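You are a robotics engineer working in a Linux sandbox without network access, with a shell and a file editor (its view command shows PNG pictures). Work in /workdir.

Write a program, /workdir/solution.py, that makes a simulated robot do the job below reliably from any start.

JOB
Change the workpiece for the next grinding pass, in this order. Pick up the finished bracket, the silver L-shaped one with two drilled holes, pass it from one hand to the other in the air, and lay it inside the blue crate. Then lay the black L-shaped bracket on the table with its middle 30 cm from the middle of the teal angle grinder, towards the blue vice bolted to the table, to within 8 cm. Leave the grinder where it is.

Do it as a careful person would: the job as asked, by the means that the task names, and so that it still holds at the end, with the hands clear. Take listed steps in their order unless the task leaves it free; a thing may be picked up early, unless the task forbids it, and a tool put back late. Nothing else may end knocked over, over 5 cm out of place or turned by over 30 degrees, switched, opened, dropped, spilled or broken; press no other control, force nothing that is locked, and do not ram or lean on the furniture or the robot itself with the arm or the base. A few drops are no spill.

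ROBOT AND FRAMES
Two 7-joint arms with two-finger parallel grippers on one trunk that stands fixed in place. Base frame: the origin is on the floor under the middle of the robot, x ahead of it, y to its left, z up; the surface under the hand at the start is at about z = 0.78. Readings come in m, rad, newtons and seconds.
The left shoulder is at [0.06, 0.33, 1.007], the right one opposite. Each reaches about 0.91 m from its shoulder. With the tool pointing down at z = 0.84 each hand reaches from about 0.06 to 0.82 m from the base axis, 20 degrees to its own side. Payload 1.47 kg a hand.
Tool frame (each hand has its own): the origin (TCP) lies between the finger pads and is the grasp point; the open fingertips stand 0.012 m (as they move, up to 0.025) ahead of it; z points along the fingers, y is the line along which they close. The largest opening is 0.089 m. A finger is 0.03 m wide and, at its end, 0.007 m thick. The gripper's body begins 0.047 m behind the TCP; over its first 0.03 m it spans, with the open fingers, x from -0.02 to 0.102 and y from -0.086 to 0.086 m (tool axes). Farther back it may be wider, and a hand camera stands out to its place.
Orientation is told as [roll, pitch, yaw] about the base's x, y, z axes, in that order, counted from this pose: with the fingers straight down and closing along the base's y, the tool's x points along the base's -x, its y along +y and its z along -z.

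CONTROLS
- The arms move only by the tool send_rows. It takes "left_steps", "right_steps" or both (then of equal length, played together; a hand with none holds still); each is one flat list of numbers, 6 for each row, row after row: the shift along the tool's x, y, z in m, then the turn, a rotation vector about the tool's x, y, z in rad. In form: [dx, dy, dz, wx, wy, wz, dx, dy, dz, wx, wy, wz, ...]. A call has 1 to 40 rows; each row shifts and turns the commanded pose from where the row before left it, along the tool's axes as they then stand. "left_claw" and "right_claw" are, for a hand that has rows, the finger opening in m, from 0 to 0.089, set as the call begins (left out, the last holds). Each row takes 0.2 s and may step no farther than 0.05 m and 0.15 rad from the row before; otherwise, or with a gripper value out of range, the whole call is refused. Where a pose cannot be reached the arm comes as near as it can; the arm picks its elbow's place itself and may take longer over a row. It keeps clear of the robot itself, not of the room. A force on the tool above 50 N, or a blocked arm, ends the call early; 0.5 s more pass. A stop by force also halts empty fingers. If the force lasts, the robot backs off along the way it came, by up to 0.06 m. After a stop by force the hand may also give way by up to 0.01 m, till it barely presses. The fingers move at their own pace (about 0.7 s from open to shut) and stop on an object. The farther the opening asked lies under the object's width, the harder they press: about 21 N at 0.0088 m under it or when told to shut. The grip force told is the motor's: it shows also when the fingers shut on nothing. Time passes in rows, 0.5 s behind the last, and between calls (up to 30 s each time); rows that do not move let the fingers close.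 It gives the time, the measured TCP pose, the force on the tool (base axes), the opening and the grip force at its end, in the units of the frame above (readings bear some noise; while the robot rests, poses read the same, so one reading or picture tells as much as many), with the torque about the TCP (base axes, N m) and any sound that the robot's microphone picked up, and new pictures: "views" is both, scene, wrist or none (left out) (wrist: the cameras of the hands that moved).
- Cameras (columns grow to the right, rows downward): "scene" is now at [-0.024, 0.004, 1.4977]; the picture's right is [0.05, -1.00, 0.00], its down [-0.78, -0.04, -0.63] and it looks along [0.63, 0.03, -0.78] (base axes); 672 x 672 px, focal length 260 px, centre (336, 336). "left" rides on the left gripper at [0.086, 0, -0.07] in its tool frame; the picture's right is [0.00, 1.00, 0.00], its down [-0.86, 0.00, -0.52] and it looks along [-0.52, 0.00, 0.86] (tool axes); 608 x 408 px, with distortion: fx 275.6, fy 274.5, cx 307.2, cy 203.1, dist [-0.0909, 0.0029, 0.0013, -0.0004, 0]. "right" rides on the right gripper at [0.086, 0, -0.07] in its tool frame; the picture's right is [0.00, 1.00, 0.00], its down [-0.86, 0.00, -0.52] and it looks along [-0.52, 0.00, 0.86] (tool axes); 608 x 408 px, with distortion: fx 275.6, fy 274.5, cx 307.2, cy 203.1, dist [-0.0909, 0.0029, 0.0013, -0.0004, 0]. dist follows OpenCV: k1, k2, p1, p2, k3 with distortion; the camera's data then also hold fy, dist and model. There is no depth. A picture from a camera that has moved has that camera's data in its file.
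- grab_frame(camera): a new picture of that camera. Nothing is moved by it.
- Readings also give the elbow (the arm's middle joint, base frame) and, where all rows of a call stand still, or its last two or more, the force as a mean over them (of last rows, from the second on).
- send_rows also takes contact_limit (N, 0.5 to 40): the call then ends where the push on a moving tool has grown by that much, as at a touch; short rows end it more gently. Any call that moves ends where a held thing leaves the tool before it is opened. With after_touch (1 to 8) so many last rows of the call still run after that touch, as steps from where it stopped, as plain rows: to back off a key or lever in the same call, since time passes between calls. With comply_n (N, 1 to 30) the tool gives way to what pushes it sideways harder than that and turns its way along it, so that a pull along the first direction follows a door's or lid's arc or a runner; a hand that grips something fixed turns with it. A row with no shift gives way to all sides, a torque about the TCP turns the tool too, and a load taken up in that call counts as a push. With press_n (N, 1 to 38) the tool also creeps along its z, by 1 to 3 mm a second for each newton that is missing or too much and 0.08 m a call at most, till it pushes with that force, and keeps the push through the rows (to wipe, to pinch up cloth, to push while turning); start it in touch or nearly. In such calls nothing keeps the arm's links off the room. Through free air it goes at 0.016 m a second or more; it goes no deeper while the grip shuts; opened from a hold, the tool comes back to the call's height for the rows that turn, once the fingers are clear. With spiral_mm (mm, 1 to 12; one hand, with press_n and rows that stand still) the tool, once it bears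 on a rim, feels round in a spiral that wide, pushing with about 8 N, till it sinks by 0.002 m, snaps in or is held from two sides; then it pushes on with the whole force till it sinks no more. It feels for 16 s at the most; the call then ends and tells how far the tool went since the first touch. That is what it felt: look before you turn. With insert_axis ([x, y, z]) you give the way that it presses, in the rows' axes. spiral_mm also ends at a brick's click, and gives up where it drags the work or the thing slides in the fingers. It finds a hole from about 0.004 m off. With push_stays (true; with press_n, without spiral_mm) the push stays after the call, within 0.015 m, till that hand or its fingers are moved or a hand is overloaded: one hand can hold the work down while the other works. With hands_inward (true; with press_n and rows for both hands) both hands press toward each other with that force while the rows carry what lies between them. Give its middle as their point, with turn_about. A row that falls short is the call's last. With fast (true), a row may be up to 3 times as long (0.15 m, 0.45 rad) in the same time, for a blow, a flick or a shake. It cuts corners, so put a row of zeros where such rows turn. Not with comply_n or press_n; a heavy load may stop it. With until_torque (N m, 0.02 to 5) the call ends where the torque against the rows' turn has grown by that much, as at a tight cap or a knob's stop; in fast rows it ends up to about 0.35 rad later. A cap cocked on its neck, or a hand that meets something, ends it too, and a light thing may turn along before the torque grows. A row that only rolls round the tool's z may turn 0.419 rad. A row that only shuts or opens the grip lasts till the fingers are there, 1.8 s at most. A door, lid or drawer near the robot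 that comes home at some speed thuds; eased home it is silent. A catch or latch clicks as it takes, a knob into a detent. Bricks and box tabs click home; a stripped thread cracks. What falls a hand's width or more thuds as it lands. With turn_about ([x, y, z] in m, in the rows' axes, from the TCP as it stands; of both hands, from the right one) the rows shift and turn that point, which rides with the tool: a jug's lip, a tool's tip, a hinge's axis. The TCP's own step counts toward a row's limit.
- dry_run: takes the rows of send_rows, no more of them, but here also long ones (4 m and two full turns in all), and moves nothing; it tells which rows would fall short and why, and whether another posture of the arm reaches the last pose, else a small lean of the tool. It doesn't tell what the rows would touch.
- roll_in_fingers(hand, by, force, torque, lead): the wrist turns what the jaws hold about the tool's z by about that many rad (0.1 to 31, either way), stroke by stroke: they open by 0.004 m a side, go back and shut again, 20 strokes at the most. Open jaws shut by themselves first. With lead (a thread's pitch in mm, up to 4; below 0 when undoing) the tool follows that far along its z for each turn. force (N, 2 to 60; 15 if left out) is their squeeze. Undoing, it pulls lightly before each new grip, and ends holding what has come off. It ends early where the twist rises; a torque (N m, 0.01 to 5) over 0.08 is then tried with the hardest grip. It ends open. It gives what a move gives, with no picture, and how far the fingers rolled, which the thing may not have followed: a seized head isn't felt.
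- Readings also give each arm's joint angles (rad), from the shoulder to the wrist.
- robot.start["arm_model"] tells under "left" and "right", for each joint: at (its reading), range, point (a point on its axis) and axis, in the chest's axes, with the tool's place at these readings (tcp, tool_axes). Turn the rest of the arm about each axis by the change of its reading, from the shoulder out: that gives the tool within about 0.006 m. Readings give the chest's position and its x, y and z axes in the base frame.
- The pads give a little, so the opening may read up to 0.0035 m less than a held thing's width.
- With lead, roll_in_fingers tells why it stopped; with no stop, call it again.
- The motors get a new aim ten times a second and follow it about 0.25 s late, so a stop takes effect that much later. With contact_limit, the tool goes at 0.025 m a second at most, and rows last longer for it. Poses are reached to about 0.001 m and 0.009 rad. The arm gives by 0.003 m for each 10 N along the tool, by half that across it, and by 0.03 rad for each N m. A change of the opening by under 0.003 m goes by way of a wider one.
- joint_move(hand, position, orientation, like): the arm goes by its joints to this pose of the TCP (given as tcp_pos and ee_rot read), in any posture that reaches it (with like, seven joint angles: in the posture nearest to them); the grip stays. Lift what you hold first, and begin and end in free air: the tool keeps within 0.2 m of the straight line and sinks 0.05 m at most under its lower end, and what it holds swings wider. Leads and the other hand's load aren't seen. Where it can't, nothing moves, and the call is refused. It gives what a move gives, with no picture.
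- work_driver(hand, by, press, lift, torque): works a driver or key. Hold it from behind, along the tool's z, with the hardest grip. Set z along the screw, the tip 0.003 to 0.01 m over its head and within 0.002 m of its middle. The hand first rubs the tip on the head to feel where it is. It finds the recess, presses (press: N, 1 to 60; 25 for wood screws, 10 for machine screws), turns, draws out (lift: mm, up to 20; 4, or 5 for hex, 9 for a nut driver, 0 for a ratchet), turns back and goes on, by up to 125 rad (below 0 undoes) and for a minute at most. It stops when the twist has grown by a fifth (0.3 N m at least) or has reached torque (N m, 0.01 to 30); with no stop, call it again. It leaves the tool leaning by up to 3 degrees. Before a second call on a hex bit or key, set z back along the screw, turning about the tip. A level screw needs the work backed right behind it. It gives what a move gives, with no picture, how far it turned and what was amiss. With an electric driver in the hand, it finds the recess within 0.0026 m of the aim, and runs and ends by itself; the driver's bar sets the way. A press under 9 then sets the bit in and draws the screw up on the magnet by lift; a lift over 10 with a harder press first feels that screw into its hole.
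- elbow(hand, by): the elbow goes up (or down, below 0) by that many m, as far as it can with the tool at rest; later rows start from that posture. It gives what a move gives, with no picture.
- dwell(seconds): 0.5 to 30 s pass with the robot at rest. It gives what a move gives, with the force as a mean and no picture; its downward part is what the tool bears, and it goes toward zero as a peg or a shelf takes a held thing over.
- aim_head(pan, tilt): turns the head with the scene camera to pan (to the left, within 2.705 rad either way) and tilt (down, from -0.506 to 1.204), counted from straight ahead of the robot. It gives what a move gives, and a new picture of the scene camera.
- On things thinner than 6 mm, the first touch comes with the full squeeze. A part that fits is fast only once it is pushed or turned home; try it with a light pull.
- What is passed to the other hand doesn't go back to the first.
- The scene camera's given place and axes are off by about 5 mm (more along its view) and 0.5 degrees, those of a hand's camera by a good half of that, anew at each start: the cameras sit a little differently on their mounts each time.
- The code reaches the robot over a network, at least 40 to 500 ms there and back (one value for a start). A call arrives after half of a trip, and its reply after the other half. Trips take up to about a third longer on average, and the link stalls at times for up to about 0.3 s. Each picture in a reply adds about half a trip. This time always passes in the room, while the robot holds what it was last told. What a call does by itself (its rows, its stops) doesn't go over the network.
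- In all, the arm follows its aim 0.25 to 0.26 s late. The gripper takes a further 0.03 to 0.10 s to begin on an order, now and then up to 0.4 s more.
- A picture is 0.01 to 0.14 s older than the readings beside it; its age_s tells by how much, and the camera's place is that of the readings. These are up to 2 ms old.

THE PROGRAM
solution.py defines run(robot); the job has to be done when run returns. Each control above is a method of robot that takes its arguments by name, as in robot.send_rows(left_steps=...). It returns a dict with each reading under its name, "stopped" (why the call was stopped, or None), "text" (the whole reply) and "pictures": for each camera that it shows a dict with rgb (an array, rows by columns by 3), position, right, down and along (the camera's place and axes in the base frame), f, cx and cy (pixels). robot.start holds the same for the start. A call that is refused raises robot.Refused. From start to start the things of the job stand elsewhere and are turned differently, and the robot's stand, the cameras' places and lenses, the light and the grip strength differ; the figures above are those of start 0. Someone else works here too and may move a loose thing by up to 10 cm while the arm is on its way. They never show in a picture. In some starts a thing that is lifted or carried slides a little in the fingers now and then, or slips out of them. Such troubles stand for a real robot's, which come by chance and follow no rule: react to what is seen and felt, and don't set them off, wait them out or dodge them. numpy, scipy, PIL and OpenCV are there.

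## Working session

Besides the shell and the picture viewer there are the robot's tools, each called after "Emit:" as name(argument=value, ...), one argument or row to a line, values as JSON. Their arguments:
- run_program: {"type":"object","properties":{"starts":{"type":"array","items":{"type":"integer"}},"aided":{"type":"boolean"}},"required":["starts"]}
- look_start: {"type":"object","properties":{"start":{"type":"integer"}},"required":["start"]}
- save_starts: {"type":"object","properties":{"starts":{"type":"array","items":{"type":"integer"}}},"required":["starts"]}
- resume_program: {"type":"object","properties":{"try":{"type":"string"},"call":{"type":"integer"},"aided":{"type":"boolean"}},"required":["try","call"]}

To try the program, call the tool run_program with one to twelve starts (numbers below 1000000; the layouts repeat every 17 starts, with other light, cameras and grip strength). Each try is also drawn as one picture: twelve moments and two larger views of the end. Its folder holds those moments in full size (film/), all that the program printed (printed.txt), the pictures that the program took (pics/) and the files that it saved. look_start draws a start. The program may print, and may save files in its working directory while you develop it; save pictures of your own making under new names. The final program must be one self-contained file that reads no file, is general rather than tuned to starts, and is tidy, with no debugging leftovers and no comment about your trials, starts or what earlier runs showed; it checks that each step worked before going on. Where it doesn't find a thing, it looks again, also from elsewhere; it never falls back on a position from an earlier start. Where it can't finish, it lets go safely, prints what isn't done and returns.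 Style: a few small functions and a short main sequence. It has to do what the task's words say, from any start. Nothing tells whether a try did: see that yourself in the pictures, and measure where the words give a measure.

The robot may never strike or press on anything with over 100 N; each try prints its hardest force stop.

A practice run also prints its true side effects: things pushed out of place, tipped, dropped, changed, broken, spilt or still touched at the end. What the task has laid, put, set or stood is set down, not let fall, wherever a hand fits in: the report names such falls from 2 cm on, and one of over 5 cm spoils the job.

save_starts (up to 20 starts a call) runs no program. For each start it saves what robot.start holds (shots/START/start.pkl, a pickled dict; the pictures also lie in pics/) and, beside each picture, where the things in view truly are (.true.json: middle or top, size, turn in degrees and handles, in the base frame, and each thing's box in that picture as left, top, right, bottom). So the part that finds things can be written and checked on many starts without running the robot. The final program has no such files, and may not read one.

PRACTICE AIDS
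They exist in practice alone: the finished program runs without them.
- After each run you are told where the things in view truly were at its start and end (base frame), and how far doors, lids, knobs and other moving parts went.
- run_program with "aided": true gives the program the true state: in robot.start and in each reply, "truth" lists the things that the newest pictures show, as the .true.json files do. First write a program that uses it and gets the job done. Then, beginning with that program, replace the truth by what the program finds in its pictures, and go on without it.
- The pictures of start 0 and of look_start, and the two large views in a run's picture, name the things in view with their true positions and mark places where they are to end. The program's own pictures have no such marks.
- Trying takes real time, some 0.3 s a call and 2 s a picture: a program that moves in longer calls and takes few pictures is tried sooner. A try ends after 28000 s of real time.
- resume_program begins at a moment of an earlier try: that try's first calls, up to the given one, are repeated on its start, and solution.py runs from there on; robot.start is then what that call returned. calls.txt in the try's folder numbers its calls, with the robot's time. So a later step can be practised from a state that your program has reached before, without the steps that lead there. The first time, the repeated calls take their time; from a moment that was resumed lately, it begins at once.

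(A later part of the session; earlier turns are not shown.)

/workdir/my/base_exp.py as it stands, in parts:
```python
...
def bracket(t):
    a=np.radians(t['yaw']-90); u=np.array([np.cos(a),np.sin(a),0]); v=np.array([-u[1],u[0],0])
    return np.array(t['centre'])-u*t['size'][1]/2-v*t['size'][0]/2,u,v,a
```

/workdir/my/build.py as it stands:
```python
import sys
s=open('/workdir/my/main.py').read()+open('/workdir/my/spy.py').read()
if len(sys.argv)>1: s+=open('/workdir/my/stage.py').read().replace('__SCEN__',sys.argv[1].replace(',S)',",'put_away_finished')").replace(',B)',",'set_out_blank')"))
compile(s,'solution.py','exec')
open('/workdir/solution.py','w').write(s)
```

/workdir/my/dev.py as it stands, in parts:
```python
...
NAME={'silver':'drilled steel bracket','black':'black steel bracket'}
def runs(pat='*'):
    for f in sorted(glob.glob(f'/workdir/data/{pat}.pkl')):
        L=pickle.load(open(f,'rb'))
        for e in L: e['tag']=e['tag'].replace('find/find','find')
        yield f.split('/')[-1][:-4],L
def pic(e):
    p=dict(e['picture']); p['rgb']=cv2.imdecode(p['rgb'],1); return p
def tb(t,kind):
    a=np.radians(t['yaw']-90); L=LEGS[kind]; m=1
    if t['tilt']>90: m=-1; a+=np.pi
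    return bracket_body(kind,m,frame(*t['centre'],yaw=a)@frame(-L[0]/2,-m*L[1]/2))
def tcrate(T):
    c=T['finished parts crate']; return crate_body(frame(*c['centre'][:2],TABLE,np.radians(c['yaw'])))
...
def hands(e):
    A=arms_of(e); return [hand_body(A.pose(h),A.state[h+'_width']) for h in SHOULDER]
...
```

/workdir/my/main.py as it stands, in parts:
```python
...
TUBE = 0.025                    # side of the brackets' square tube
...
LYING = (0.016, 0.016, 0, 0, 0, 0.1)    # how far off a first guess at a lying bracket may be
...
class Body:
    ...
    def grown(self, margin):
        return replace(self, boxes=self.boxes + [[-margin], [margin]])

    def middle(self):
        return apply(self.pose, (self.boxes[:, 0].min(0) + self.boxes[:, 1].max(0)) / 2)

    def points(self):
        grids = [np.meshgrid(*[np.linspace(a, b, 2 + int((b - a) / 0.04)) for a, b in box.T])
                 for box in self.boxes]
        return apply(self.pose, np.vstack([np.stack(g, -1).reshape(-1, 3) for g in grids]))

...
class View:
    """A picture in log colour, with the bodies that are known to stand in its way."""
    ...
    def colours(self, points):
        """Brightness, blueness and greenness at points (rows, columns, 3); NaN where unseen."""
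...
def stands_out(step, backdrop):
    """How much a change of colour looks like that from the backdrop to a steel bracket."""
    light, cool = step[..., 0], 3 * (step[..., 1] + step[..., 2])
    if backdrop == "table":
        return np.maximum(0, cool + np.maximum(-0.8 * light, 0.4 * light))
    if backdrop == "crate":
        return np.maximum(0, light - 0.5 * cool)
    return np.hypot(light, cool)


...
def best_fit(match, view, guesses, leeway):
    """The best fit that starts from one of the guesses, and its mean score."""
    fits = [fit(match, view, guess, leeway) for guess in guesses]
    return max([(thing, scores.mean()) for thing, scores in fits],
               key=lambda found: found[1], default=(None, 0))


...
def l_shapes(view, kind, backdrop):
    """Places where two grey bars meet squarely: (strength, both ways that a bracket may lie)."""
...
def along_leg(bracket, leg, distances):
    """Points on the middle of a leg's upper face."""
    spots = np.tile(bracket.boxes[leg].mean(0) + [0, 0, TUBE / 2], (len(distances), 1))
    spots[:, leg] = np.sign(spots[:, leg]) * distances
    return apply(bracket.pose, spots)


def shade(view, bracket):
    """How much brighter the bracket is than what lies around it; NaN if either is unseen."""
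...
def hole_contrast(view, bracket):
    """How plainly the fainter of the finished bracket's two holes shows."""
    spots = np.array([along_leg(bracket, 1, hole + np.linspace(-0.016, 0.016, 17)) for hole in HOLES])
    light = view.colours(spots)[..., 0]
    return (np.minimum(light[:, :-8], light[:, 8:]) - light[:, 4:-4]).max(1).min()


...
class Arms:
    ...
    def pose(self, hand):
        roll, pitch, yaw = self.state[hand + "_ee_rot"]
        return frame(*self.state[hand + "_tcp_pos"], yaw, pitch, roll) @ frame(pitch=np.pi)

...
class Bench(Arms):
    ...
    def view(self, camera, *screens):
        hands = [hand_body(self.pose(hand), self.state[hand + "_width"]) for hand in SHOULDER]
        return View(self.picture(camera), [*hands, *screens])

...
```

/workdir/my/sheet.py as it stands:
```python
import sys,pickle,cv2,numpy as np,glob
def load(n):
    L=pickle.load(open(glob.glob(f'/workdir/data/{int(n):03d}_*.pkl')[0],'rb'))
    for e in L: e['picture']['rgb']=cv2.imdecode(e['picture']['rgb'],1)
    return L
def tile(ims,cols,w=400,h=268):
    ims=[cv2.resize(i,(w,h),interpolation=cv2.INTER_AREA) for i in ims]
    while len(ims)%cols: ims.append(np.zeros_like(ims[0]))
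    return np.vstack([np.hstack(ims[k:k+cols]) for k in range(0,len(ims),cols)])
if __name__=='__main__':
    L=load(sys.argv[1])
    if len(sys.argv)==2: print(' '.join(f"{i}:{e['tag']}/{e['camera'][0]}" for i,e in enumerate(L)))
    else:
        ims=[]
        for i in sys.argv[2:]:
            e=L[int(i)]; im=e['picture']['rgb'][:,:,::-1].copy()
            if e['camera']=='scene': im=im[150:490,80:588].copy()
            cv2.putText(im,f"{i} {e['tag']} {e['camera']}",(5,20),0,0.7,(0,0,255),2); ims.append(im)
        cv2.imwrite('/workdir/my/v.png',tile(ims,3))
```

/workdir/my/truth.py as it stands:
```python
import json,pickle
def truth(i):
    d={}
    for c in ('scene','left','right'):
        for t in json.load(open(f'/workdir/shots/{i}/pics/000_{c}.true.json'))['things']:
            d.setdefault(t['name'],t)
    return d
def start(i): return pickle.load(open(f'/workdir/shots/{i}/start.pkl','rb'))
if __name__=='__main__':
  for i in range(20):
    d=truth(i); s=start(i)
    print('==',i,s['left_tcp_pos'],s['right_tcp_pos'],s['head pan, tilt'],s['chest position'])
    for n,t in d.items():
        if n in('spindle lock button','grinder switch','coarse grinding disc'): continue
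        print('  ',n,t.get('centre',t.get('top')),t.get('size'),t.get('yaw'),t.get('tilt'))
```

View /workdir/my/v.png

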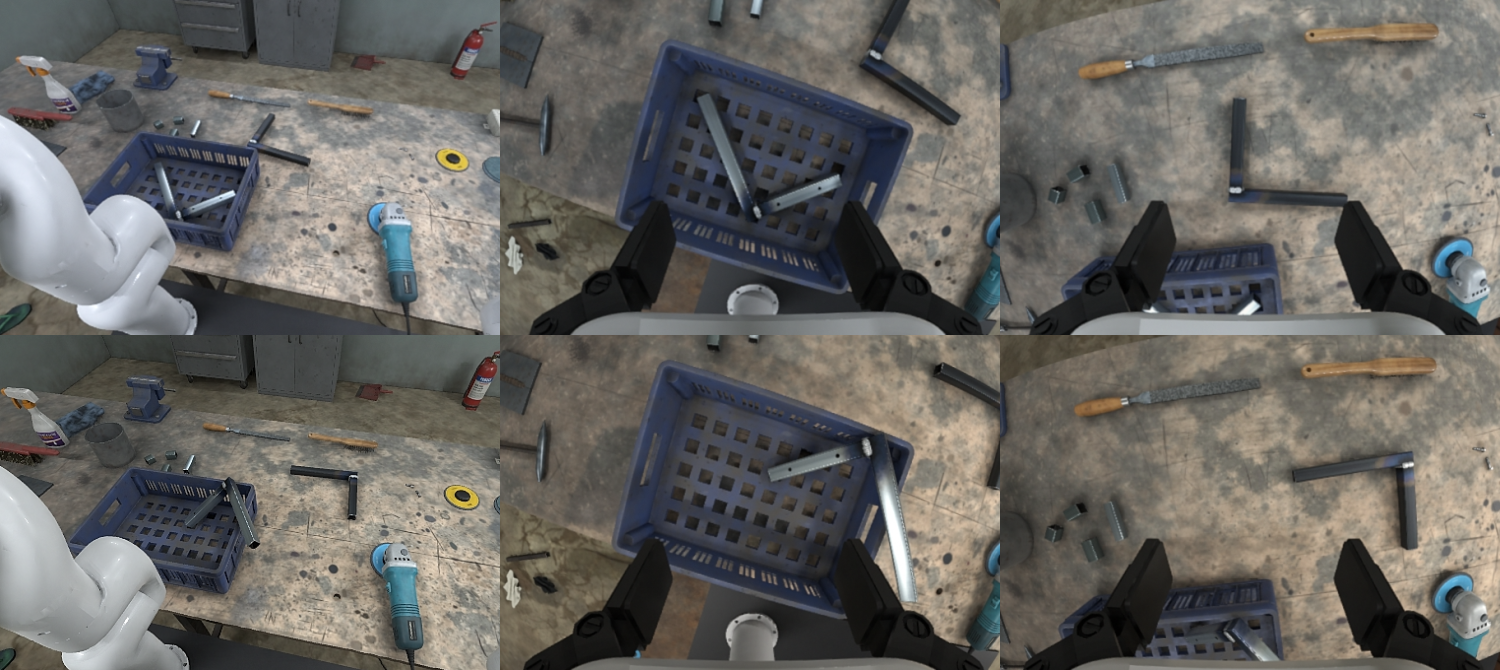

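```bash
cd /workdir/my; cat > t10.py <<'E'
exec(open('dev.py').read())
S=[]
for n,L in runs('0*'):
    for e in L:
        if (e['tag'] in('S','incrate') or n=='010_start54' and e['tag']=='S/find' and e['camera']=='left' and e['truth'][NAME['silver']]['tilt']>90) and e['truth']:
            v=View(pic(e),hands(e)+[tcrate(e['truth'])]); t=tb(e['truth'][NAME['silver']],'silver'); S.append((n,v,t)); break
for n,v,t in S[-11::2]:
    tops=np.array([along_leg(t,leg,np.linspace(0.04,0.18,12)) for leg in (0,1)])
    ar=np.vstack([tops+t.pose[:3,:3]@[x,y,-TUBE] for x in (.035,-.035) for y in (.035,-.035)])
    c=v.colours(tops); a=v.colours(ar).reshape(-1,3)
    print(n,'legs',np.round(np.nanmedian(c,1),2).tolist(),'around',np.round(np.nanpercentile(a,[15,50,85],axis=0).astype(float),2).tolist())
so=stands_out
for name,f in (('old',lambda s:s[...,0]-1.5*(s[...,1]+s[...,2])),('l-2b',lambda s:s[...,0]-2*s[...,1]),('1.5l-2b',lambda s:1.5*s[...,0]-2*s[...,1]),('1.3l-3b+2g',lambda s:1.3*s[...,0]-3*s[...,1]+2*s[...,2])):
    def stands_out(step,backdrop): return np.maximum(0,f(step))
    T=[];F=[]
    for n,v,t in S[-11:]+S[1:14:3]:
        for st,gs in l_shapes(v,'silver','crate'):
            b,sc=best_fit(partial(bracket_match,'crate'),v,gs,LYING); e=np.abs(b.points()-t.points()).max()
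            (T if e<0.015 else F).append((round(float(st*sc),2),round(float(st),2),round(float(sc),2)))
    print(name,len(T),'true',sorted(T)[:3],'false',sorted(F)[-3:],flush=True)
E
timeout 570 python t10.py | sed -E 's/([0-9]\.[0-9]{2})[0-9]+/\1/g'
```

```text
009_start34 legs [[5.42, -0.00, 0.03], [5.28, 0.00, 0.05]] around [[4.44, -0.05, -0.06], [4.75, 0.06, 0.0], [5.0, 0.16, 0.04]]
009_start39 legs [[5.05, -0.00, 0.03], [5.01, 0.00, 0.05]] around [[4.13, -0.02, -0.05], [4.39, 0.07, -0.01], [4.7, 0.18, 0.04]]
009_start44 legs [[5.13, 0.05, 0.11], [5.03, 0.05, 0.12]] around [[4.02, -0.02, -0.0], [4.46, 0.11, 0.07], [4.73, 0.2, 0.11]]
010_start52 legs [[4.96, 0.03, 0.10], [5.03, 0.05, 0.10]] around [[3.96, -0.0, -0.0], [4.28, 0.1, 0.05], [4.58, 0.2, 0.1]]
010_start54 legs [[4.86, 0.05, 0.10], [4.76, 0.05, 0.10]] around [[3.82, 0.02, -0.0], [4.13, 0.11, 0.05], [4.42, 0.21, 0.09]]
010_start57 legs [[4.84, 0.00, 0.05], [4.82, 0.02, 0.07]] around [[3.98, -0.02, -0.06], [4.34, 0.09, 0.02], [4.53, 0.17, 0.05]]
old 16 true [(0.25, 0.47, 0.54), (0.25, 0.5, 0.51), (0.26, 0.49, 0.53)] false [(0.16, 0.3, 0.52), (0.16, 0.34, 0.47), (0.18, 0.33, 0.55)]
l-2b 16 true [(0.33, 0.58, 0.57), (0.33, 0.59, 0.56), (0.33, 0.6, 0.55)] false [(0.18, 0.32, 0.56), (0.18, 0.33, 0.56), (0.2, 0.32, 0.61)]
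1.5l-2b 16 true [(0.44, 0.71, 0.62), (0.44, 0.71, 0.63), (0.44, 0.73, 0.61)] false [(0.22, 0.34, 0.64), (0.22, 0.35, 0.62), (0.22, 0.38, 0.58)]
1.3l-3b+2g 16 true [(0.46, 0.73, 0.63), (0.46, 0.73, 0.63), (0.46, 0.73, 0.63)] false [(0.22, 0.35, 0.61), (0.22, 0.38, 0.58), (0.24, 0.36, 0.66)]
```

```bash
cd /workdir/my; sed -i 's/return np.maximum(0, light - 0.5 \* cool)/return np.maximum(0, 1.5 * light - 2 * step[..., 1])/' main.py; cat > t11.py <<'E'
exec(open('dev.py').read())
def merits(v,kind,backdrop,t):
    tr=None; fa=[(0,)]
    for st,gs in l_shapes(v,kind,backdrop):
        b,sc=best_fit(partial(bracket_match,backdrop),v,gs,LYING); sh=shade(v,b); h=hole_contrast(v,b)
        s=1.7 if h>.4 else np.interp(sh,[-.55,-.3],[0,1]); m=np.nan_to_num(st*sc*(s if kind=='silver' else 1-s))
        e=np.abs(b.points()-t.points()).max(); r=(m,st,sc,sh,h,e)
        if np.linalg.norm(b.middle()-t.middle())<0.05 and tr is None: tr=r
        else: fa.append(r)
    f=lambda r:'none' if r is None else ' '.join('%.2f'%x for x in r[:5])+(' e%d'%(r[5]*1000) if len(r)>5 else '')
    return f(tr).ljust(32)+' | false '+f(max(fa))
if __name__=='__main__':
  for n,L in runs(sys.argv[1]):
    seen=set()
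    for e in L:
        if e['tag'] in('S/find','B/find') and (e['tag'],e['camera']) not in seen:
            seen.add((e['tag'],e['camera'])); kind='silver' if e['tag'][0]=='S' else 'black'
            T=e['truth'] or TR.truth(int(n.split('start')[1])%17)
            v=View(pic(e),hands(e)+[tcrate(T).grown(.01)])
            print(e['tag'][0],e['camera'][0],n[9:].ljust(4),merits(v,kind,'table',tb(T[NAME[kind]],kind)),flush=True)
E
(python t11.py '009*' > o0.txt & python t11.py '010*' > o1.txt; wait); cat o0.txt o1.txt | sort
```

```text
B l 34   0.59 0.95 0.62 -0.64 0.02 e4     | false 0.00
B l 37   0.65 0.99 0.66 -0.93 -0.02 e2    | false 0.17 0.45 0.39 -0.61 -0.03 e279
B l 39   0.63 0.99 0.64 -0.93 -0.00 e4    | false 0.00 0.47 0.43 0.15 nan e383
B l 41   0.59 0.91 0.65 -0.77 0.01 e4     | false 0.00
B l 44   0.60 0.92 0.65 -0.93 -0.02 e1    | false 0.00 0.38 0.36 nan nan e789
B l 47   0.22 0.39 0.56 -0.92 0.01 e17    | false 0.00 0.45 0.42 0.10 -0.02 e582
B l 52   0.61 0.94 0.65 -0.95 -0.02 e4    | false 0.09 0.33 0.46 -0.45 0.01 e399
B l 53   0.64 0.97 0.66 -0.90 0.00 e1     | false 0.19 0.36 0.54 -0.95 nan e444
B l 55   0.65 0.97 0.67 -0.94 -0.01 e5    | false 0.21 0.36 0.56 -0.90 nan e379
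B l 57   0.59 0.91 0.64 -0.98 -0.01 e1    | false 0.23 0.39 0.59 -1.05 -0.00 e267
B r 55   0.56 0.88 0.63 -0.76 0.01 e3     | false 0.00
B s 34   0.54 0.88 0.61 -0.91 -0.01 e10   | false 0.00 0.31 0.39 0.16 -0.34 e475
B s 37   0.51 0.88 0.58 -0.57 0.00 e12    | false 0.04 0.33 0.45 -0.36 nan e449
B s 39   0.26 0.43 0.60 -0.64 nan e10     | false 0.12 0.33 0.45 -0.49 nan e84
B s 41   0.51 0.78 0.65 -0.92 -0.02 e17   | false 0.00
B s 44   0.38 0.63 0.60 -0.71 nan e9      | false 0.00 0.32 0.44 -0.22 nan e391
B s 47   0.13 0.67 0.54 -0.39 -0.01 e14   | false 0.00 0.33 0.35 -0.11 -0.01 e528
B s 52   0.56 0.97 0.58 -0.94 -0.00 e6    | false 0.01 0.34 0.40 -0.32 -0.00 e699
B s 53   0.55 0.89 0.61 -0.72 -0.03 e12   | false 0.04 0.33 0.46 -0.36 0.04 e430
B s 55   0.42 0.68 0.61 -0.76 0.02 e15    | false 0.00
B s 57   0.48 0.81 0.59 -0.78 -0.02 e14   | false 0.06 0.33 0.40 -0.40 -0.04 e394
S l 34   0.91 0.85 0.63 -0.34 0.71 e2     | false 0.18 0.42 0.43 -0.11 nan e345
S l 37   0.49 0.78 0.63 0.11 0.26 e2      | false 0.16 0.37 0.44 -0.09 -0.01 e279
S l 39   0.54 0.88 0.61 -0.29 0.19 e3     | false 0.21 0.53 0.41 -0.31 nan e307
S l 41   0.90 0.86 0.62 -0.26 0.55 e3     | false 0.22 0.52 0.43 -0.29 nan e308
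S l 44   0.37 0.62 0.59 0.13 0.10 e2      | false 0.00 0.57 0.62 -0.70 -0.02 e548
S l 47   0.91 0.86 0.62 -0.29 0.46 e2     | false 0.24 0.69 0.60 -0.40 0.00 e682
S l 52   0.53 0.86 0.62 -0.28 0.21 e2     | false 0.06 0.34 0.39 -0.45 nan e189
S l 53   0.56 0.90 0.63 -0.27 0.31 e4     | false 0.27 0.61 0.44 -0.26 nan e310
S l 54   0.42 0.69 0.60 0.12 0.25 e3      | false 0.13 0.30 0.42 -0.06 -0.01 e278
S l 55   0.92 0.87 0.62 -0.29 0.42 e3     | false 0.20 0.54 0.41 -0.33 nan e305
S l 57   0.80 0.78 0.61 -0.05 0.59 e3     | false 0.15 0.35 0.42 -0.20 -0.03 e257
S l 58   0.92 0.87 0.63 -0.32 0.52 e2     | false 0.25 0.49 0.51 -0.21 nan e334
S r 52   1.02 0.92 0.65 -0.25 0.94 e3     | false 0.17 0.35 0.48 -0.05 nan e186
S r 54   none                             | false 0.05 0.45 0.51 -0.49 -0.05 e444
S r 58   none                             | false 0.12 0.30 0.51 -0.36 nan e839
S s 34   0.55 0.90 0.61 0.04 0.13 e6      | false 0.15 0.32 0.46 0.21 -0.06 e345
S s 37   0.63 0.95 0.66 -0.10 0.21 e9     | false 0.17 0.35 0.50 0.30 nan e607
S s 39   0.55 0.90 0.61 -0.11 0.05 e3     | false 0.18 0.41 0.45 -0.12 0.03 e271
S s 41   0.51 0.83 0.61 -0.15 -0.02 e10   | false 0.21 0.51 0.42 -0.23 0.01 e259
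S s 44   1.01 0.90 0.66 -0.11 0.50 e4     | false 0.15 0.34 0.44 -0.19 0.00 e600
S s 47   0.53 0.90 0.59 -0.01 -0.02 e10   | false 0.21 0.64 0.48 -0.38 -0.01 e693
S s 52   0.58 0.96 0.60 -0.14 -0.02 e6    | false 0.26 0.53 0.50 -0.27 -0.04 e273
S s 53   0.56 0.91 0.61 -0.21 -0.03 e9    | false 0.15 0.36 0.43 -0.23 0.01 e350
S s 54   0.55 0.84 0.65 -0.10 0.01 e7     | false 0.14 0.35 0.39 -0.16 -0.04 e793
S s 55   0.56 0.89 0.62 -0.16 0.36 e6     | false 0.13 0.31 0.43 -0.12 0.00 e435
S s 57   0.60 0.91 0.66 -0.18 0.28 e13    | false 0.16 0.36 0.43 -0.21 nan e444
S s 58   0.54 0.87 0.63 -0.18 0.15 e12    | false 0.23 0.53 0.45 -0.26 0.01 e240
```

```bash
cd /workdir/my; cat > ed.py <<'E'
s=open('/workdir/my/main.py').read()
def rep(a,b,n=1):
    global s
    assert s.count(a)==n,(s.count(a),a)
    s=s.replace(a,b)
def between(a,b,new):
    global s
    i=s.index(a); j=s.index(b,i) if b else len(s)
    s=s[:i]+new+s[j:]
def save():
    compile(s,'main.py','exec'); open('/workdir/my/main.py','w').write(s)
E
python - <<'E'
exec(open('ed.py').read())
between('def hole_contrast','def patches','''def hole_contrast(view, bracket):
    """How plainly the fainter of the finished bracket's two holes shows."""
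    spots = np.array([along_leg(bracket, 1, hole + np.linspace(-0.016, 0.016, 17)) + aside * bracket.pose[:3, 0]
                      for hole in HOLES for aside in np.linspace(-0.004, 0.004, 5)])
    light = view.colours(spots)[..., 0]
    dips = np.minimum(light[:, :-8], light[:, 8:]) - light[:, 4:-4]
    return dips.reshape(len(HOLES), -1).max(1).min()


''')
save()
E
(python t11.py '009*' > o0.txt & python t11.py '010*' > o1.txt; wait); cat o0.txt o1.txt | sort | awk '{printf "%s%s%s:%s/%s ", $1,$2,$3,$8,$16} END {print ""}'; python build.py
```

```text
Bl34:0.02/ Bl37:0.00/0.08 Bl39:0.00/nan Bl41:0.02/ Bl44:0.01/nan Bl47:0.02/-0.00 Bl52:0.00/0.04 Bl53:0.01/nan Bl55:-0.01/nan Bl57:-0.00/-0.00 Br55:0.02/ Bs34:-0.01/-0.26 Bs37:0.00/nan Bs39:nan/nan Bs41:-0.01/ Bs44:nan/nan Bs47:-0.00/0.00 Bs52:-0.00/-0.00 Bs53:-0.02/0.07 Bs55:0.02/ Bs57:-0.01/-0.04 Sl34:0.71/nan Sl37:0.28/0.02 Sl39:0.21/nan Sl41:0.55/nan Sl44:0.39/-0.01 Sl47:0.46/0.01 Sl52:0.33/nan Sl53:0.38/nan Sl54:0.36/0.04 Sl55:0.65/nan Sl57:0.59/-0.03 Sl58:0.52/nan Sr52:0.94/nan Sr54:0.45/ Sr58:0.30/ Ss34:0.16/-0.05 Ss37:0.21/nan Ss39:0.08/0.06 Ss41:0.08/0.01 Ss44:0.50/0.02 Ss47:-0.00/-0.00 Ss52:-0.01/-0.02 Ss53:-0.03/0.02 Ss54:0.01/-0.01 Ss55:0.42/nan Ss57:0.28/nan Ss58:0.30/0.01 
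```

Emit:
run_program(
  starts=[1001,2002,3003,4004,5005,6006,7007,8008,9009,123456,654321,999983],
)

```text
start 1001: the program ran to its end; ended at 195 s after 63 calls; force stops 0; side effects: none; picture: runs/011_start1001/film.png
truly, at the start (base frame, m): drilled steel bracket middle [0.335, 0.0, 0.793], turned -83.0 degrees; finished parts crate middle [0.401, 0.38, 0.842], turned -90.0 degrees; black steel bracket middle [0.677, -0.038, 0.793], turned -45.0 degrees; work table top [0.6, -0.05, 0.78], turned -90.0 degrees; spindle lock button middle [0.427, -0.245, 0.87], slid to -0.0 (shut 0.0, open 0.004); grinder switch middle [0.34, -0.215, 0.832], slid to -0.0 (shut 0.0, open 0.01); angle grinder middle [0.324, -0.251, 0.824], turned 9.0 degrees; coarse grinding disc middle [0.444, -0.233, 0.797], turned 9.0 degrees
truly, at the end (base frame, m): drilled steel bracket middle [0.35, 0.378, 0.808], turned 151.0 degrees; finished parts crate middle [0.401, 0.38, 0.842], turned -90.0 degrees; black steel bracket middle [0.478, 0.02, 0.793], turned 6.0 degrees; work table top [0.6, -0.05, 0.78], turned -90.0 degrees
truly, parts that move: spindle lock button slides from 0 (shut) to 4 (open) mm: -0 at the start, -0 to -0 on the way, -0 at the end; grinder switch slides from 0 (shut) to 10 (open) mm: -0 at the start, -0 to -0 on the way, -0 at the end
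Done.

start 2002: the program ran to its end; ended at 208 s after 65 calls; force stops 0; side effects: none; picture: runs/011_start2002/film.png
truly, at the start (base frame, m): drilled steel bracket middle [0.335, 0.05, 0.793], turned -83.0 degrees; finished parts crate middle [0.401, 0.43, 0.842], turned -90.0 degrees; black steel bracket middle [0.781, 0.236, 0.793], turned -177.0 degrees; work table top [0.6, 0.0, 0.78], turned -90.0 degrees; spindle lock button middle [0.426, -0.195, 0.87], slid to -0.0 (shut 0.0, open 0.004); grinder switch middle [0.339, -0.166, 0.832], slid to -0.0 (shut 0.0, open 0.01); angle grinder middle [0.323, -0.202, 0.824], turned 9.0 degrees; coarse grinding disc middle [0.443, -0.183, 0.797], turned 9.0 degrees; tube offcut middle [0.655, 0.6, 0.792], turned 10.0 degrees; spigot tube middle [0.71, 0.535, 0.79], turned 7.0 degrees
truly, at the end (base frame, m): drilled steel bracket middle [0.352, 0.437, 0.808], turned 160.0 degrees; finished parts crate middle [0.401, 0.43, 0.842], turned -90.0 degrees; black steel bracket middle [0.486, 0.061, 0.793], turned 103.0 degrees; work table top [0.6, 0.0, 0.78], turned -90.0 degrees
truly, parts that move: spindle lock button slides from 0 (shut) to 4 (open) mm: -0 at the start, -0 to -0 on the way, -0 at the end; grinder switch slides from 0 (shut) to 10 (open) mm: -0 at the start, -0 to -0 on the way, -0 at the end
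Done.

start 3003: the program ran to its end; ended at 189 s after 63 calls; force stops 0; side effects: none; picture: runs/011_start3003/film.png
truly, at the start (base frame, m): drilled steel bracket middle [0.335, 0.05, 0.793], turned -83.0 degrees; finished parts crate middle [0.401, 0.43, 0.842], turned -90.0 degrees; black steel bracket middle [0.777, -0.024, 0.793], turned 96.0 degrees; work table top [0.6, 0.0, 0.78], turned -90.0 degrees; spindle lock button middle [0.426, -0.195, 0.87], slid to -0.0 (shut 0.0, open 0.004); grinder switch middle [0.339, -0.166, 0.832], slid to -0.0 (shut 0.0, open 0.01); angle grinder middle [0.323, -0.202, 0.824], turned 9.0 degrees; coarse grinding disc middle [0.443, -0.183, 0.797], turned 9.0 degrees
truly, at the end (base frame, m): drilled steel bracket middle [0.353, 0.431, 0.808], turned 150.0 degrees; finished parts crate middle [0.401, 0.43, 0.842], turned -90.0 degrees; black steel bracket middle [0.481, 0.055, 0.793], turned 76.0 degrees; work table top [0.6, 0.0, 0.78], turned -90.0 degrees
truly, parts that move: spindle lock button slides from 0 (shut) to 4 (open) mm: -0 at the start, -0 to -0 on the way, -0 at the end; grinder switch slides from 0 (shut) to 10 (open) mm: -0 at the start, -0 to -0 on the way, -0 at the end
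Done.

start 4004: the program ran to its end; ended at 198 s after 61 calls; force stops 0; side effects: none; picture: runs/011_start4004/film.png
truly, at the start (base frame, m): drilled steel bracket middle [0.335, 0.0, 0.793], turned -83.0 degrees; finished parts crate middle [0.401, 0.38, 0.842], turned -90.0 degrees; black steel bracket middle [0.77, 0.086, 0.793], turned -81.0 degrees; work table top [0.6, -0.05, 0.78], turned -90.0 degrees; spindle lock button middle [0.427, -0.245, 0.87], slid to -0.0 (shut 0.0, open 0.004); grinder switch middle [0.34, -0.215, 0.832], slid to -0.0 (shut 0.0, open 0.01); angle grinder middle [0.324, -0.251, 0.824], turned 9.0 degrees; coarse grinding disc middle [0.444, -0.233, 0.797], turned 9.0 degrees; tube offcut middle [0.655, 0.55, 0.792], turned 10.0 degrees; spigot tube middle [0.71, 0.485, 0.79], turned 7.0 degrees
truly, at the end (base frame, m): drilled steel bracket middle [0.347, 0.381, 0.808], turned 160.0 degrees; finished parts crate middle [0.401, 0.38, 0.842], turned -90.0 degrees; black steel bracket middle [0.474, 0.022, 0.793], turned 179.0 degrees; work table top [0.6, -0.05, 0.78], turned -90.0 degrees
truly, parts that move: spindle lock button slides from 0 (shut) to 4 (open) mm: -0 at the start, -0 to -0 on the way, -0 at the end; grinder switch slides from 0 (shut) to 10 (open) mm: -0 at the start, -0 to -0 on the way, -0 at the end
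Done.

start 5005: the program ran to its end; ended at 214 s after 62 calls; force stops 0; side effects: none; picture: runs/011_start5005/film.png
truly, at the start (base frame, m): drilled steel bracket middle [0.335, 0.05, 0.793], turned -83.0 degrees; finished parts crate middle [0.401, 0.43, 0.842], turned -90.0 degrees; black steel bracket middle [0.673, 0.044, 0.793], turned -177.0 degrees; work table top [0.6, 0.0, 0.78], turned -90.0 degrees; spindle lock button middle [0.426, -0.195, 0.87], slid to -0.0 (shut 0.0, open 0.004); grinder switch middle [0.339, -0.166, 0.832], slid to -0.0 (shut 0.0, open 0.01); angle grinder middle [0.323, -0.202, 0.824], turned 9.0 degrees; tube offcut middle [0.655, 0.6, 0.792], turned 10.0 degrees; coarse grinding disc middle [0.443, -0.183, 0.797], turned 9.0 degrees; spigot tube middle [0.71, 0.535, 0.79], turned 7.0 degrees; tube offcut middle [0.74, 0.62, 0.792], turned -70.0 degrees; tube offcut middle [0.7, 0.685, 0.792], turned -30.0 degrees
truly, at the end (base frame, m): drilled steel bracket middle [0.351, 0.436, 0.808], turned 160.0 degrees; finished parts crate middle [0.401, 0.43, 0.842], turned -90.0 degrees; black steel bracket middle [0.497, 0.062, 0.793], turned -107.0 degrees; work table top [0.6, 0.0, 0.78], turned -90.0 degrees
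truly, parts that move: spindle lock button slides from 0 (shut) to 4 (open) mm: -0 at the start, -0 to -0 on the way, -0 at the end; grinder switch slides from 0 (shut) to 10 (open) mm: -0 at the start, -0 to -0 on the way, -0 at the end
Done.

start 6006: the program ran to its end; ended at 218 s after 65 calls; force stops 0; side effects: none; picture: runs/011_start6006/film.png
truly, at the start (base frame, m): drilled steel bracket middle [0.335, 0.05, 0.793], turned -83.0 degrees; finished parts crate middle [0.401, 0.43, 0.842], turned -90.0 degrees; black steel bracket middle [0.719, 0.243, 0.793], turned 64.0 degrees; work table top [0.6, 0.0, 0.78], turned -90.0 degrees; spindle lock button middle [0.426, -0.195, 0.87], slid to -0.0 (shut 0.0, open 0.004); grinder switch middle [0.339, -0.166, 0.832], slid to -0.0 (shut 0.0, open 0.01); angle grinder middle [0.323, -0.202, 0.824], turned 9.0 degrees; coarse grinding disc middle [0.443, -0.183, 0.797], turned 9.0 degrees
truly, at the end (base frame, m): drilled steel bracket middle [0.354, 0.428, 0.808], turned 160.0 degrees; finished parts crate middle [0.401, 0.43, 0.842], turned -90.0 degrees; black steel bracket middle [0.49, 0.065, 0.793], turned -6.0 degrees; work table top [0.6, 0.0, 0.78], turned -90.0 degrees
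truly, parts that move: spindle lock button slides from 0 (shut) to 4 (open) mm: -0 at the start, -0 to -0 on the way, -0 at the end; grinder switch slides from 0 (shut) to 10 (open) mm: -0 at the start, -0 to -0 on the way, -0 at the end
Done.

start 7007: the program ran to its end; ended at 212 s after 61 calls; force stops 0; side effects: none; picture: runs/011_start7007/film.png
truly, at the start (base frame, m): drilled steel bracket middle [0.3, 0.039, 0.793], turned 80.0 degrees; finished parts crate middle [0.401, 0.43, 0.842], turned -90.0 degrees; black steel bracket middle [0.729, 0.179, 0.793], turned -10.0 degrees; work table top [0.6, 0.0, 0.78], turned -90.0 degrees; spindle lock button middle [0.426, -0.195, 0.87], slid to -0.0 (shut 0.0, open 0.004); grinder switch middle [0.339, -0.166, 0.832], slid to -0.0 (shut 0.0, open 0.01); angle grinder middle [0.323, -0.202, 0.824], turned 9.0 degrees; coarse grinding disc middle [0.443, -0.183, 0.797], turned 9.0 degrees; tube offcut middle [0.655, 0.6, 0.792], turned 10.0 degrees; spigot tube middle [0.71, 0.535, 0.79], turned 7.0 degrees
truly, at the end (base frame, m): drilled steel bracket middle [0.45, 0.432, 0.807], turned -50.0 degrees; finished parts crate middle [0.401, 0.43, 0.842], turned -90.0 degrees; black steel bracket middle [0.484, 0.053, 0.793], turned -110.0 degrees; work table top [0.6, 0.0, 0.78], turned -90.0 degrees
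truly, parts that move: spindle lock button slides from 0 (shut) to 4 (open) mm: -0 at the start, -0 to -0 on the way, -0 at the end; grinder switch slides from 0 (shut) to 10 (open) mm: -0 at the start, -0 to -0 on the way, -0 at the end
Done.

start 8008: the program ran to its end; ended at 201 s after 63 calls; force stops 0; side effects: none; picture: runs/011_start8008/film.png
truly, at the start (base frame, m): drilled steel bracket middle [0.335, 0.0, 0.793], turned -83.0 degrees; finished parts crate middle [0.401, 0.38, 0.842], turned -90.0 degrees; black steel bracket middle [0.702, 0.005, 0.793], turned 120.0 degrees; work table top [0.6, -0.05, 0.78], turned -90.0 degrees; spindle lock button middle [0.427, -0.245, 0.87], slid to -0.0 (shut 0.0, open 0.004); grinder switch middle [0.34, -0.215, 0.832], slid to -0.0 (shut 0.0, open 0.01); angle grinder middle [0.324, -0.251, 0.824], turned 9.0 degrees; coarse grinding disc middle [0.444, -0.233, 0.797], turned 9.0 degrees
truly, at the end (base frame, m): drilled steel bracket middle [0.35, 0.388, 0.808], turned 160.0 degrees; finished parts crate middle [0.401, 0.38, 0.842], turned -90.0 degrees; black steel bracket middle [0.476, 0.009, 0.793], turned 70.0 degrees; work table top [0.6, -0.05, 0.78], turned -90.0 degrees
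truly, parts that move: spindle lock button slides from 0 (shut) to 4 (open) mm: -0 at the start, -0 to -0 on the way, -0 at the end; grinder switch slides from 0 (shut) to 10 (open) mm: -0 at the start, -0 to -0 on the way, -0 at the end
Done.

start 9009: the program ran to its end; ended at 208 s after 63 calls; force stops 0; side effects: none; picture: runs/011_start9009/film.png
truly, at the start (base frame, m): drilled steel bracket middle [0.385, 0.1, 0.793], turned -83.0 degrees; finished parts crate middle [0.451, 0.48, 0.842], turned -90.0 degrees; black steel bracket middle [0.74, -0.041, 0.793], turned -3.0 degrees; work table top [0.65, 0.05, 0.78], turned -90.0 degrees; spindle lock button middle [0.475, -0.145, 0.87], slid to -0.0 (shut 0.0, open 0.004); grinder switch middle [0.388, -0.116, 0.832], slid to -0.0 (shut 0.0, open 0.01); angle grinder middle [0.373, -0.152, 0.824], turned 9.0 degrees; coarse grinding disc middle [0.493, -0.133, 0.797], turned 9.0 degrees
truly, at the end (base frame, m): drilled steel bracket middle [0.403, 0.473, 0.808], turned 150.0 degrees; finished parts crate middle [0.451, 0.48, 0.842], turned -90.0 degrees; black steel bracket middle [0.526, 0.11, 0.793], turned -3.0 degrees; work table top [0.65, 0.05, 0.78], turned -90.0 degrees
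truly, parts that move: spindle lock button slides from 0 (shut) to 4 (open) mm: -0 at the start, -0 to -0 on the way, -0 at the end; grinder switch slides from 0 (shut) to 10 (open) mm: -0 at the start, -0 to -0 on the way, -0 at the end
Done.

start 123456: the program ran to its end; ended at 194 s after 61 calls; force stops 0; side effects: none; picture: runs/011_start123456/film.png
truly, at the start (base frame, m): drilled steel bracket middle [0.335, 0.05, 0.793], turned -83.0 degrees; finished parts crate middle [0.401, 0.43, 0.842], turned -90.0 degrees; black steel bracket middle [0.739, 0.117, 0.793], turned -28.0 degrees; work table top [0.6, 0.0, 0.78], turned -90.0 degrees; spindle lock button middle [0.426, -0.195, 0.87], slid to -0.0 (shut 0.0, open 0.004); grinder switch middle [0.339, -0.166, 0.832], slid to -0.0 (shut 0.0, open 0.01); angle grinder middle [0.323, -0.202, 0.824], turned 9.0 degrees; tube offcut middle [0.655, 0.6, 0.792], turned 10.0 degrees; spigot tube middle [0.71, 0.535, 0.79], turned 7.0 degrees; coarse grinding disc middle [0.443, -0.183, 0.797], turned 9.0 degrees; tube offcut middle [0.74, 0.62, 0.792], turned -70.0 degrees; tube offcut middle [0.7, 0.685, 0.792], turned -30.0 degrees
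truly, at the end (base frame, m): drilled steel bracket middle [0.35, 0.44, 0.808], turned 150.0 degrees; finished parts crate middle [0.401, 0.43, 0.842], turned -90.0 degrees; black steel bracket middle [0.487, 0.068, 0.793], turned -109.0 degrees; work table top [0.6, 0.0, 0.78], turned -90.0 degrees
truly, parts that move: spindle lock button slides from 0 (shut) to 4 (open) mm: -0 at the start, -0 to -0 on the way, -0 at the end; grinder switch slides from 0 (shut) to 10 (open) mm: -0 at the start, -0 to -0 on the way, -0 at the end
Done.

start 654321: the program ran to its end; ended at 204 s after 61 calls; force stops 0; side effects: none; picture: runs/011_start654321/film.png
truly, at the start (base frame, m): drilled steel bracket middle [0.335, 0.1, 0.793], turned -83.0 degrees; finished parts crate middle [0.401, 0.48, 0.842], turned -90.0 degrees; black steel bracket middle [0.772, 0.29, 0.793], turned 175.0 degrees; work table top [0.6, 0.05, 0.78], turned -90.0 degrees; spindle lock button middle [0.426, -0.145, 0.87], slid to -0.0 (shut 0.0, open 0.004); grinder switch middle [0.339, -0.116, 0.832], slid to -0.0 (shut 0.0, open 0.01); angle grinder middle [0.323, -0.152, 0.824], turned 9.0 degrees; coarse grinding disc middle [0.443, -0.133, 0.797], turned 9.0 degrees; tube offcut middle [0.655, 0.65, 0.792], turned 10.0 degrees
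truly, at the end (base frame, m): drilled steel bracket middle [0.347, 0.483, 0.808], turned 160.0 degrees; finished parts crate middle [0.401, 0.48, 0.842], turned -90.0 degrees; black steel bracket middle [0.469, 0.094, 0.793], turned 104.0 degrees; work table top [0.6, 0.05, 0.78], turned -90.0 degrees
truly, parts that move: spindle lock button slides from 0 (shut) to 4 (open) mm: -0 at the start, -0 to -0 on the way, -0 at the end; grinder switch slides from 0 (shut) to 10 (open) mm: -0 at the start, -0 to -0 on the way, -0 at the end
Done.

start 999983: the program ran to its end; ended at 192 s after 62 calls; force stops 0; side effects: none; picture: runs/011_start999983/film.png
truly, at the start (base frame, m): drilled steel bracket middle [0.335, 0.0, 0.793], turned -83.0 degrees; finished parts crate middle [0.401, 0.38, 0.842], turned -90.0 degrees; black steel bracket middle [0.77, 0.086, 0.793], turned -81.0 degrees; work table top [0.6, -0.05, 0.78], turned -90.0 degrees; spindle lock button middle [0.426, -0.245, 0.87], slid to -0.0 (shut 0.0, open 0.004); grinder switch middle [0.34, -0.215, 0.832], slid to -0.0 (shut 0.0, open 0.01); tube offcut middle [0.655, 0.55, 0.792], turned 10.0 degrees; angle grinder middle [0.324, -0.251, 0.824], turned 8.0 degrees; coarse grinding disc middle [0.444, -0.234, 0.797], turned 8.0 degrees; spigot tube middle [0.71, 0.485, 0.79], turned 7.0 degrees; tube offcut middle [0.74, 0.57, 0.792], turned -70.0 degrees; tube offcut middle [0.7, 0.635, 0.792], turned -30.0 degrees
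truly, at the end (base frame, m): drilled steel bracket middle [0.341, 0.382, 0.808], turned 150.0 degrees; finished parts crate middle [0.401, 0.38, 0.842], turned -90.0 degrees; black steel bracket middle [0.479, -0.005, 0.793], turned -101.0 degrees; work table top [0.6, -0.05, 0.78], turned -90.0 degrees
truly, parts that move: spindle lock button slides from 0 (shut) to 4 (open) mm: -0 at the start, -0 to -0 on the way, -0 at the end; grinder switch slides from 0 (shut) to 10 (open) mm: -0 at the start, -0 to -0 on the way, -0 at the end
Done.
```

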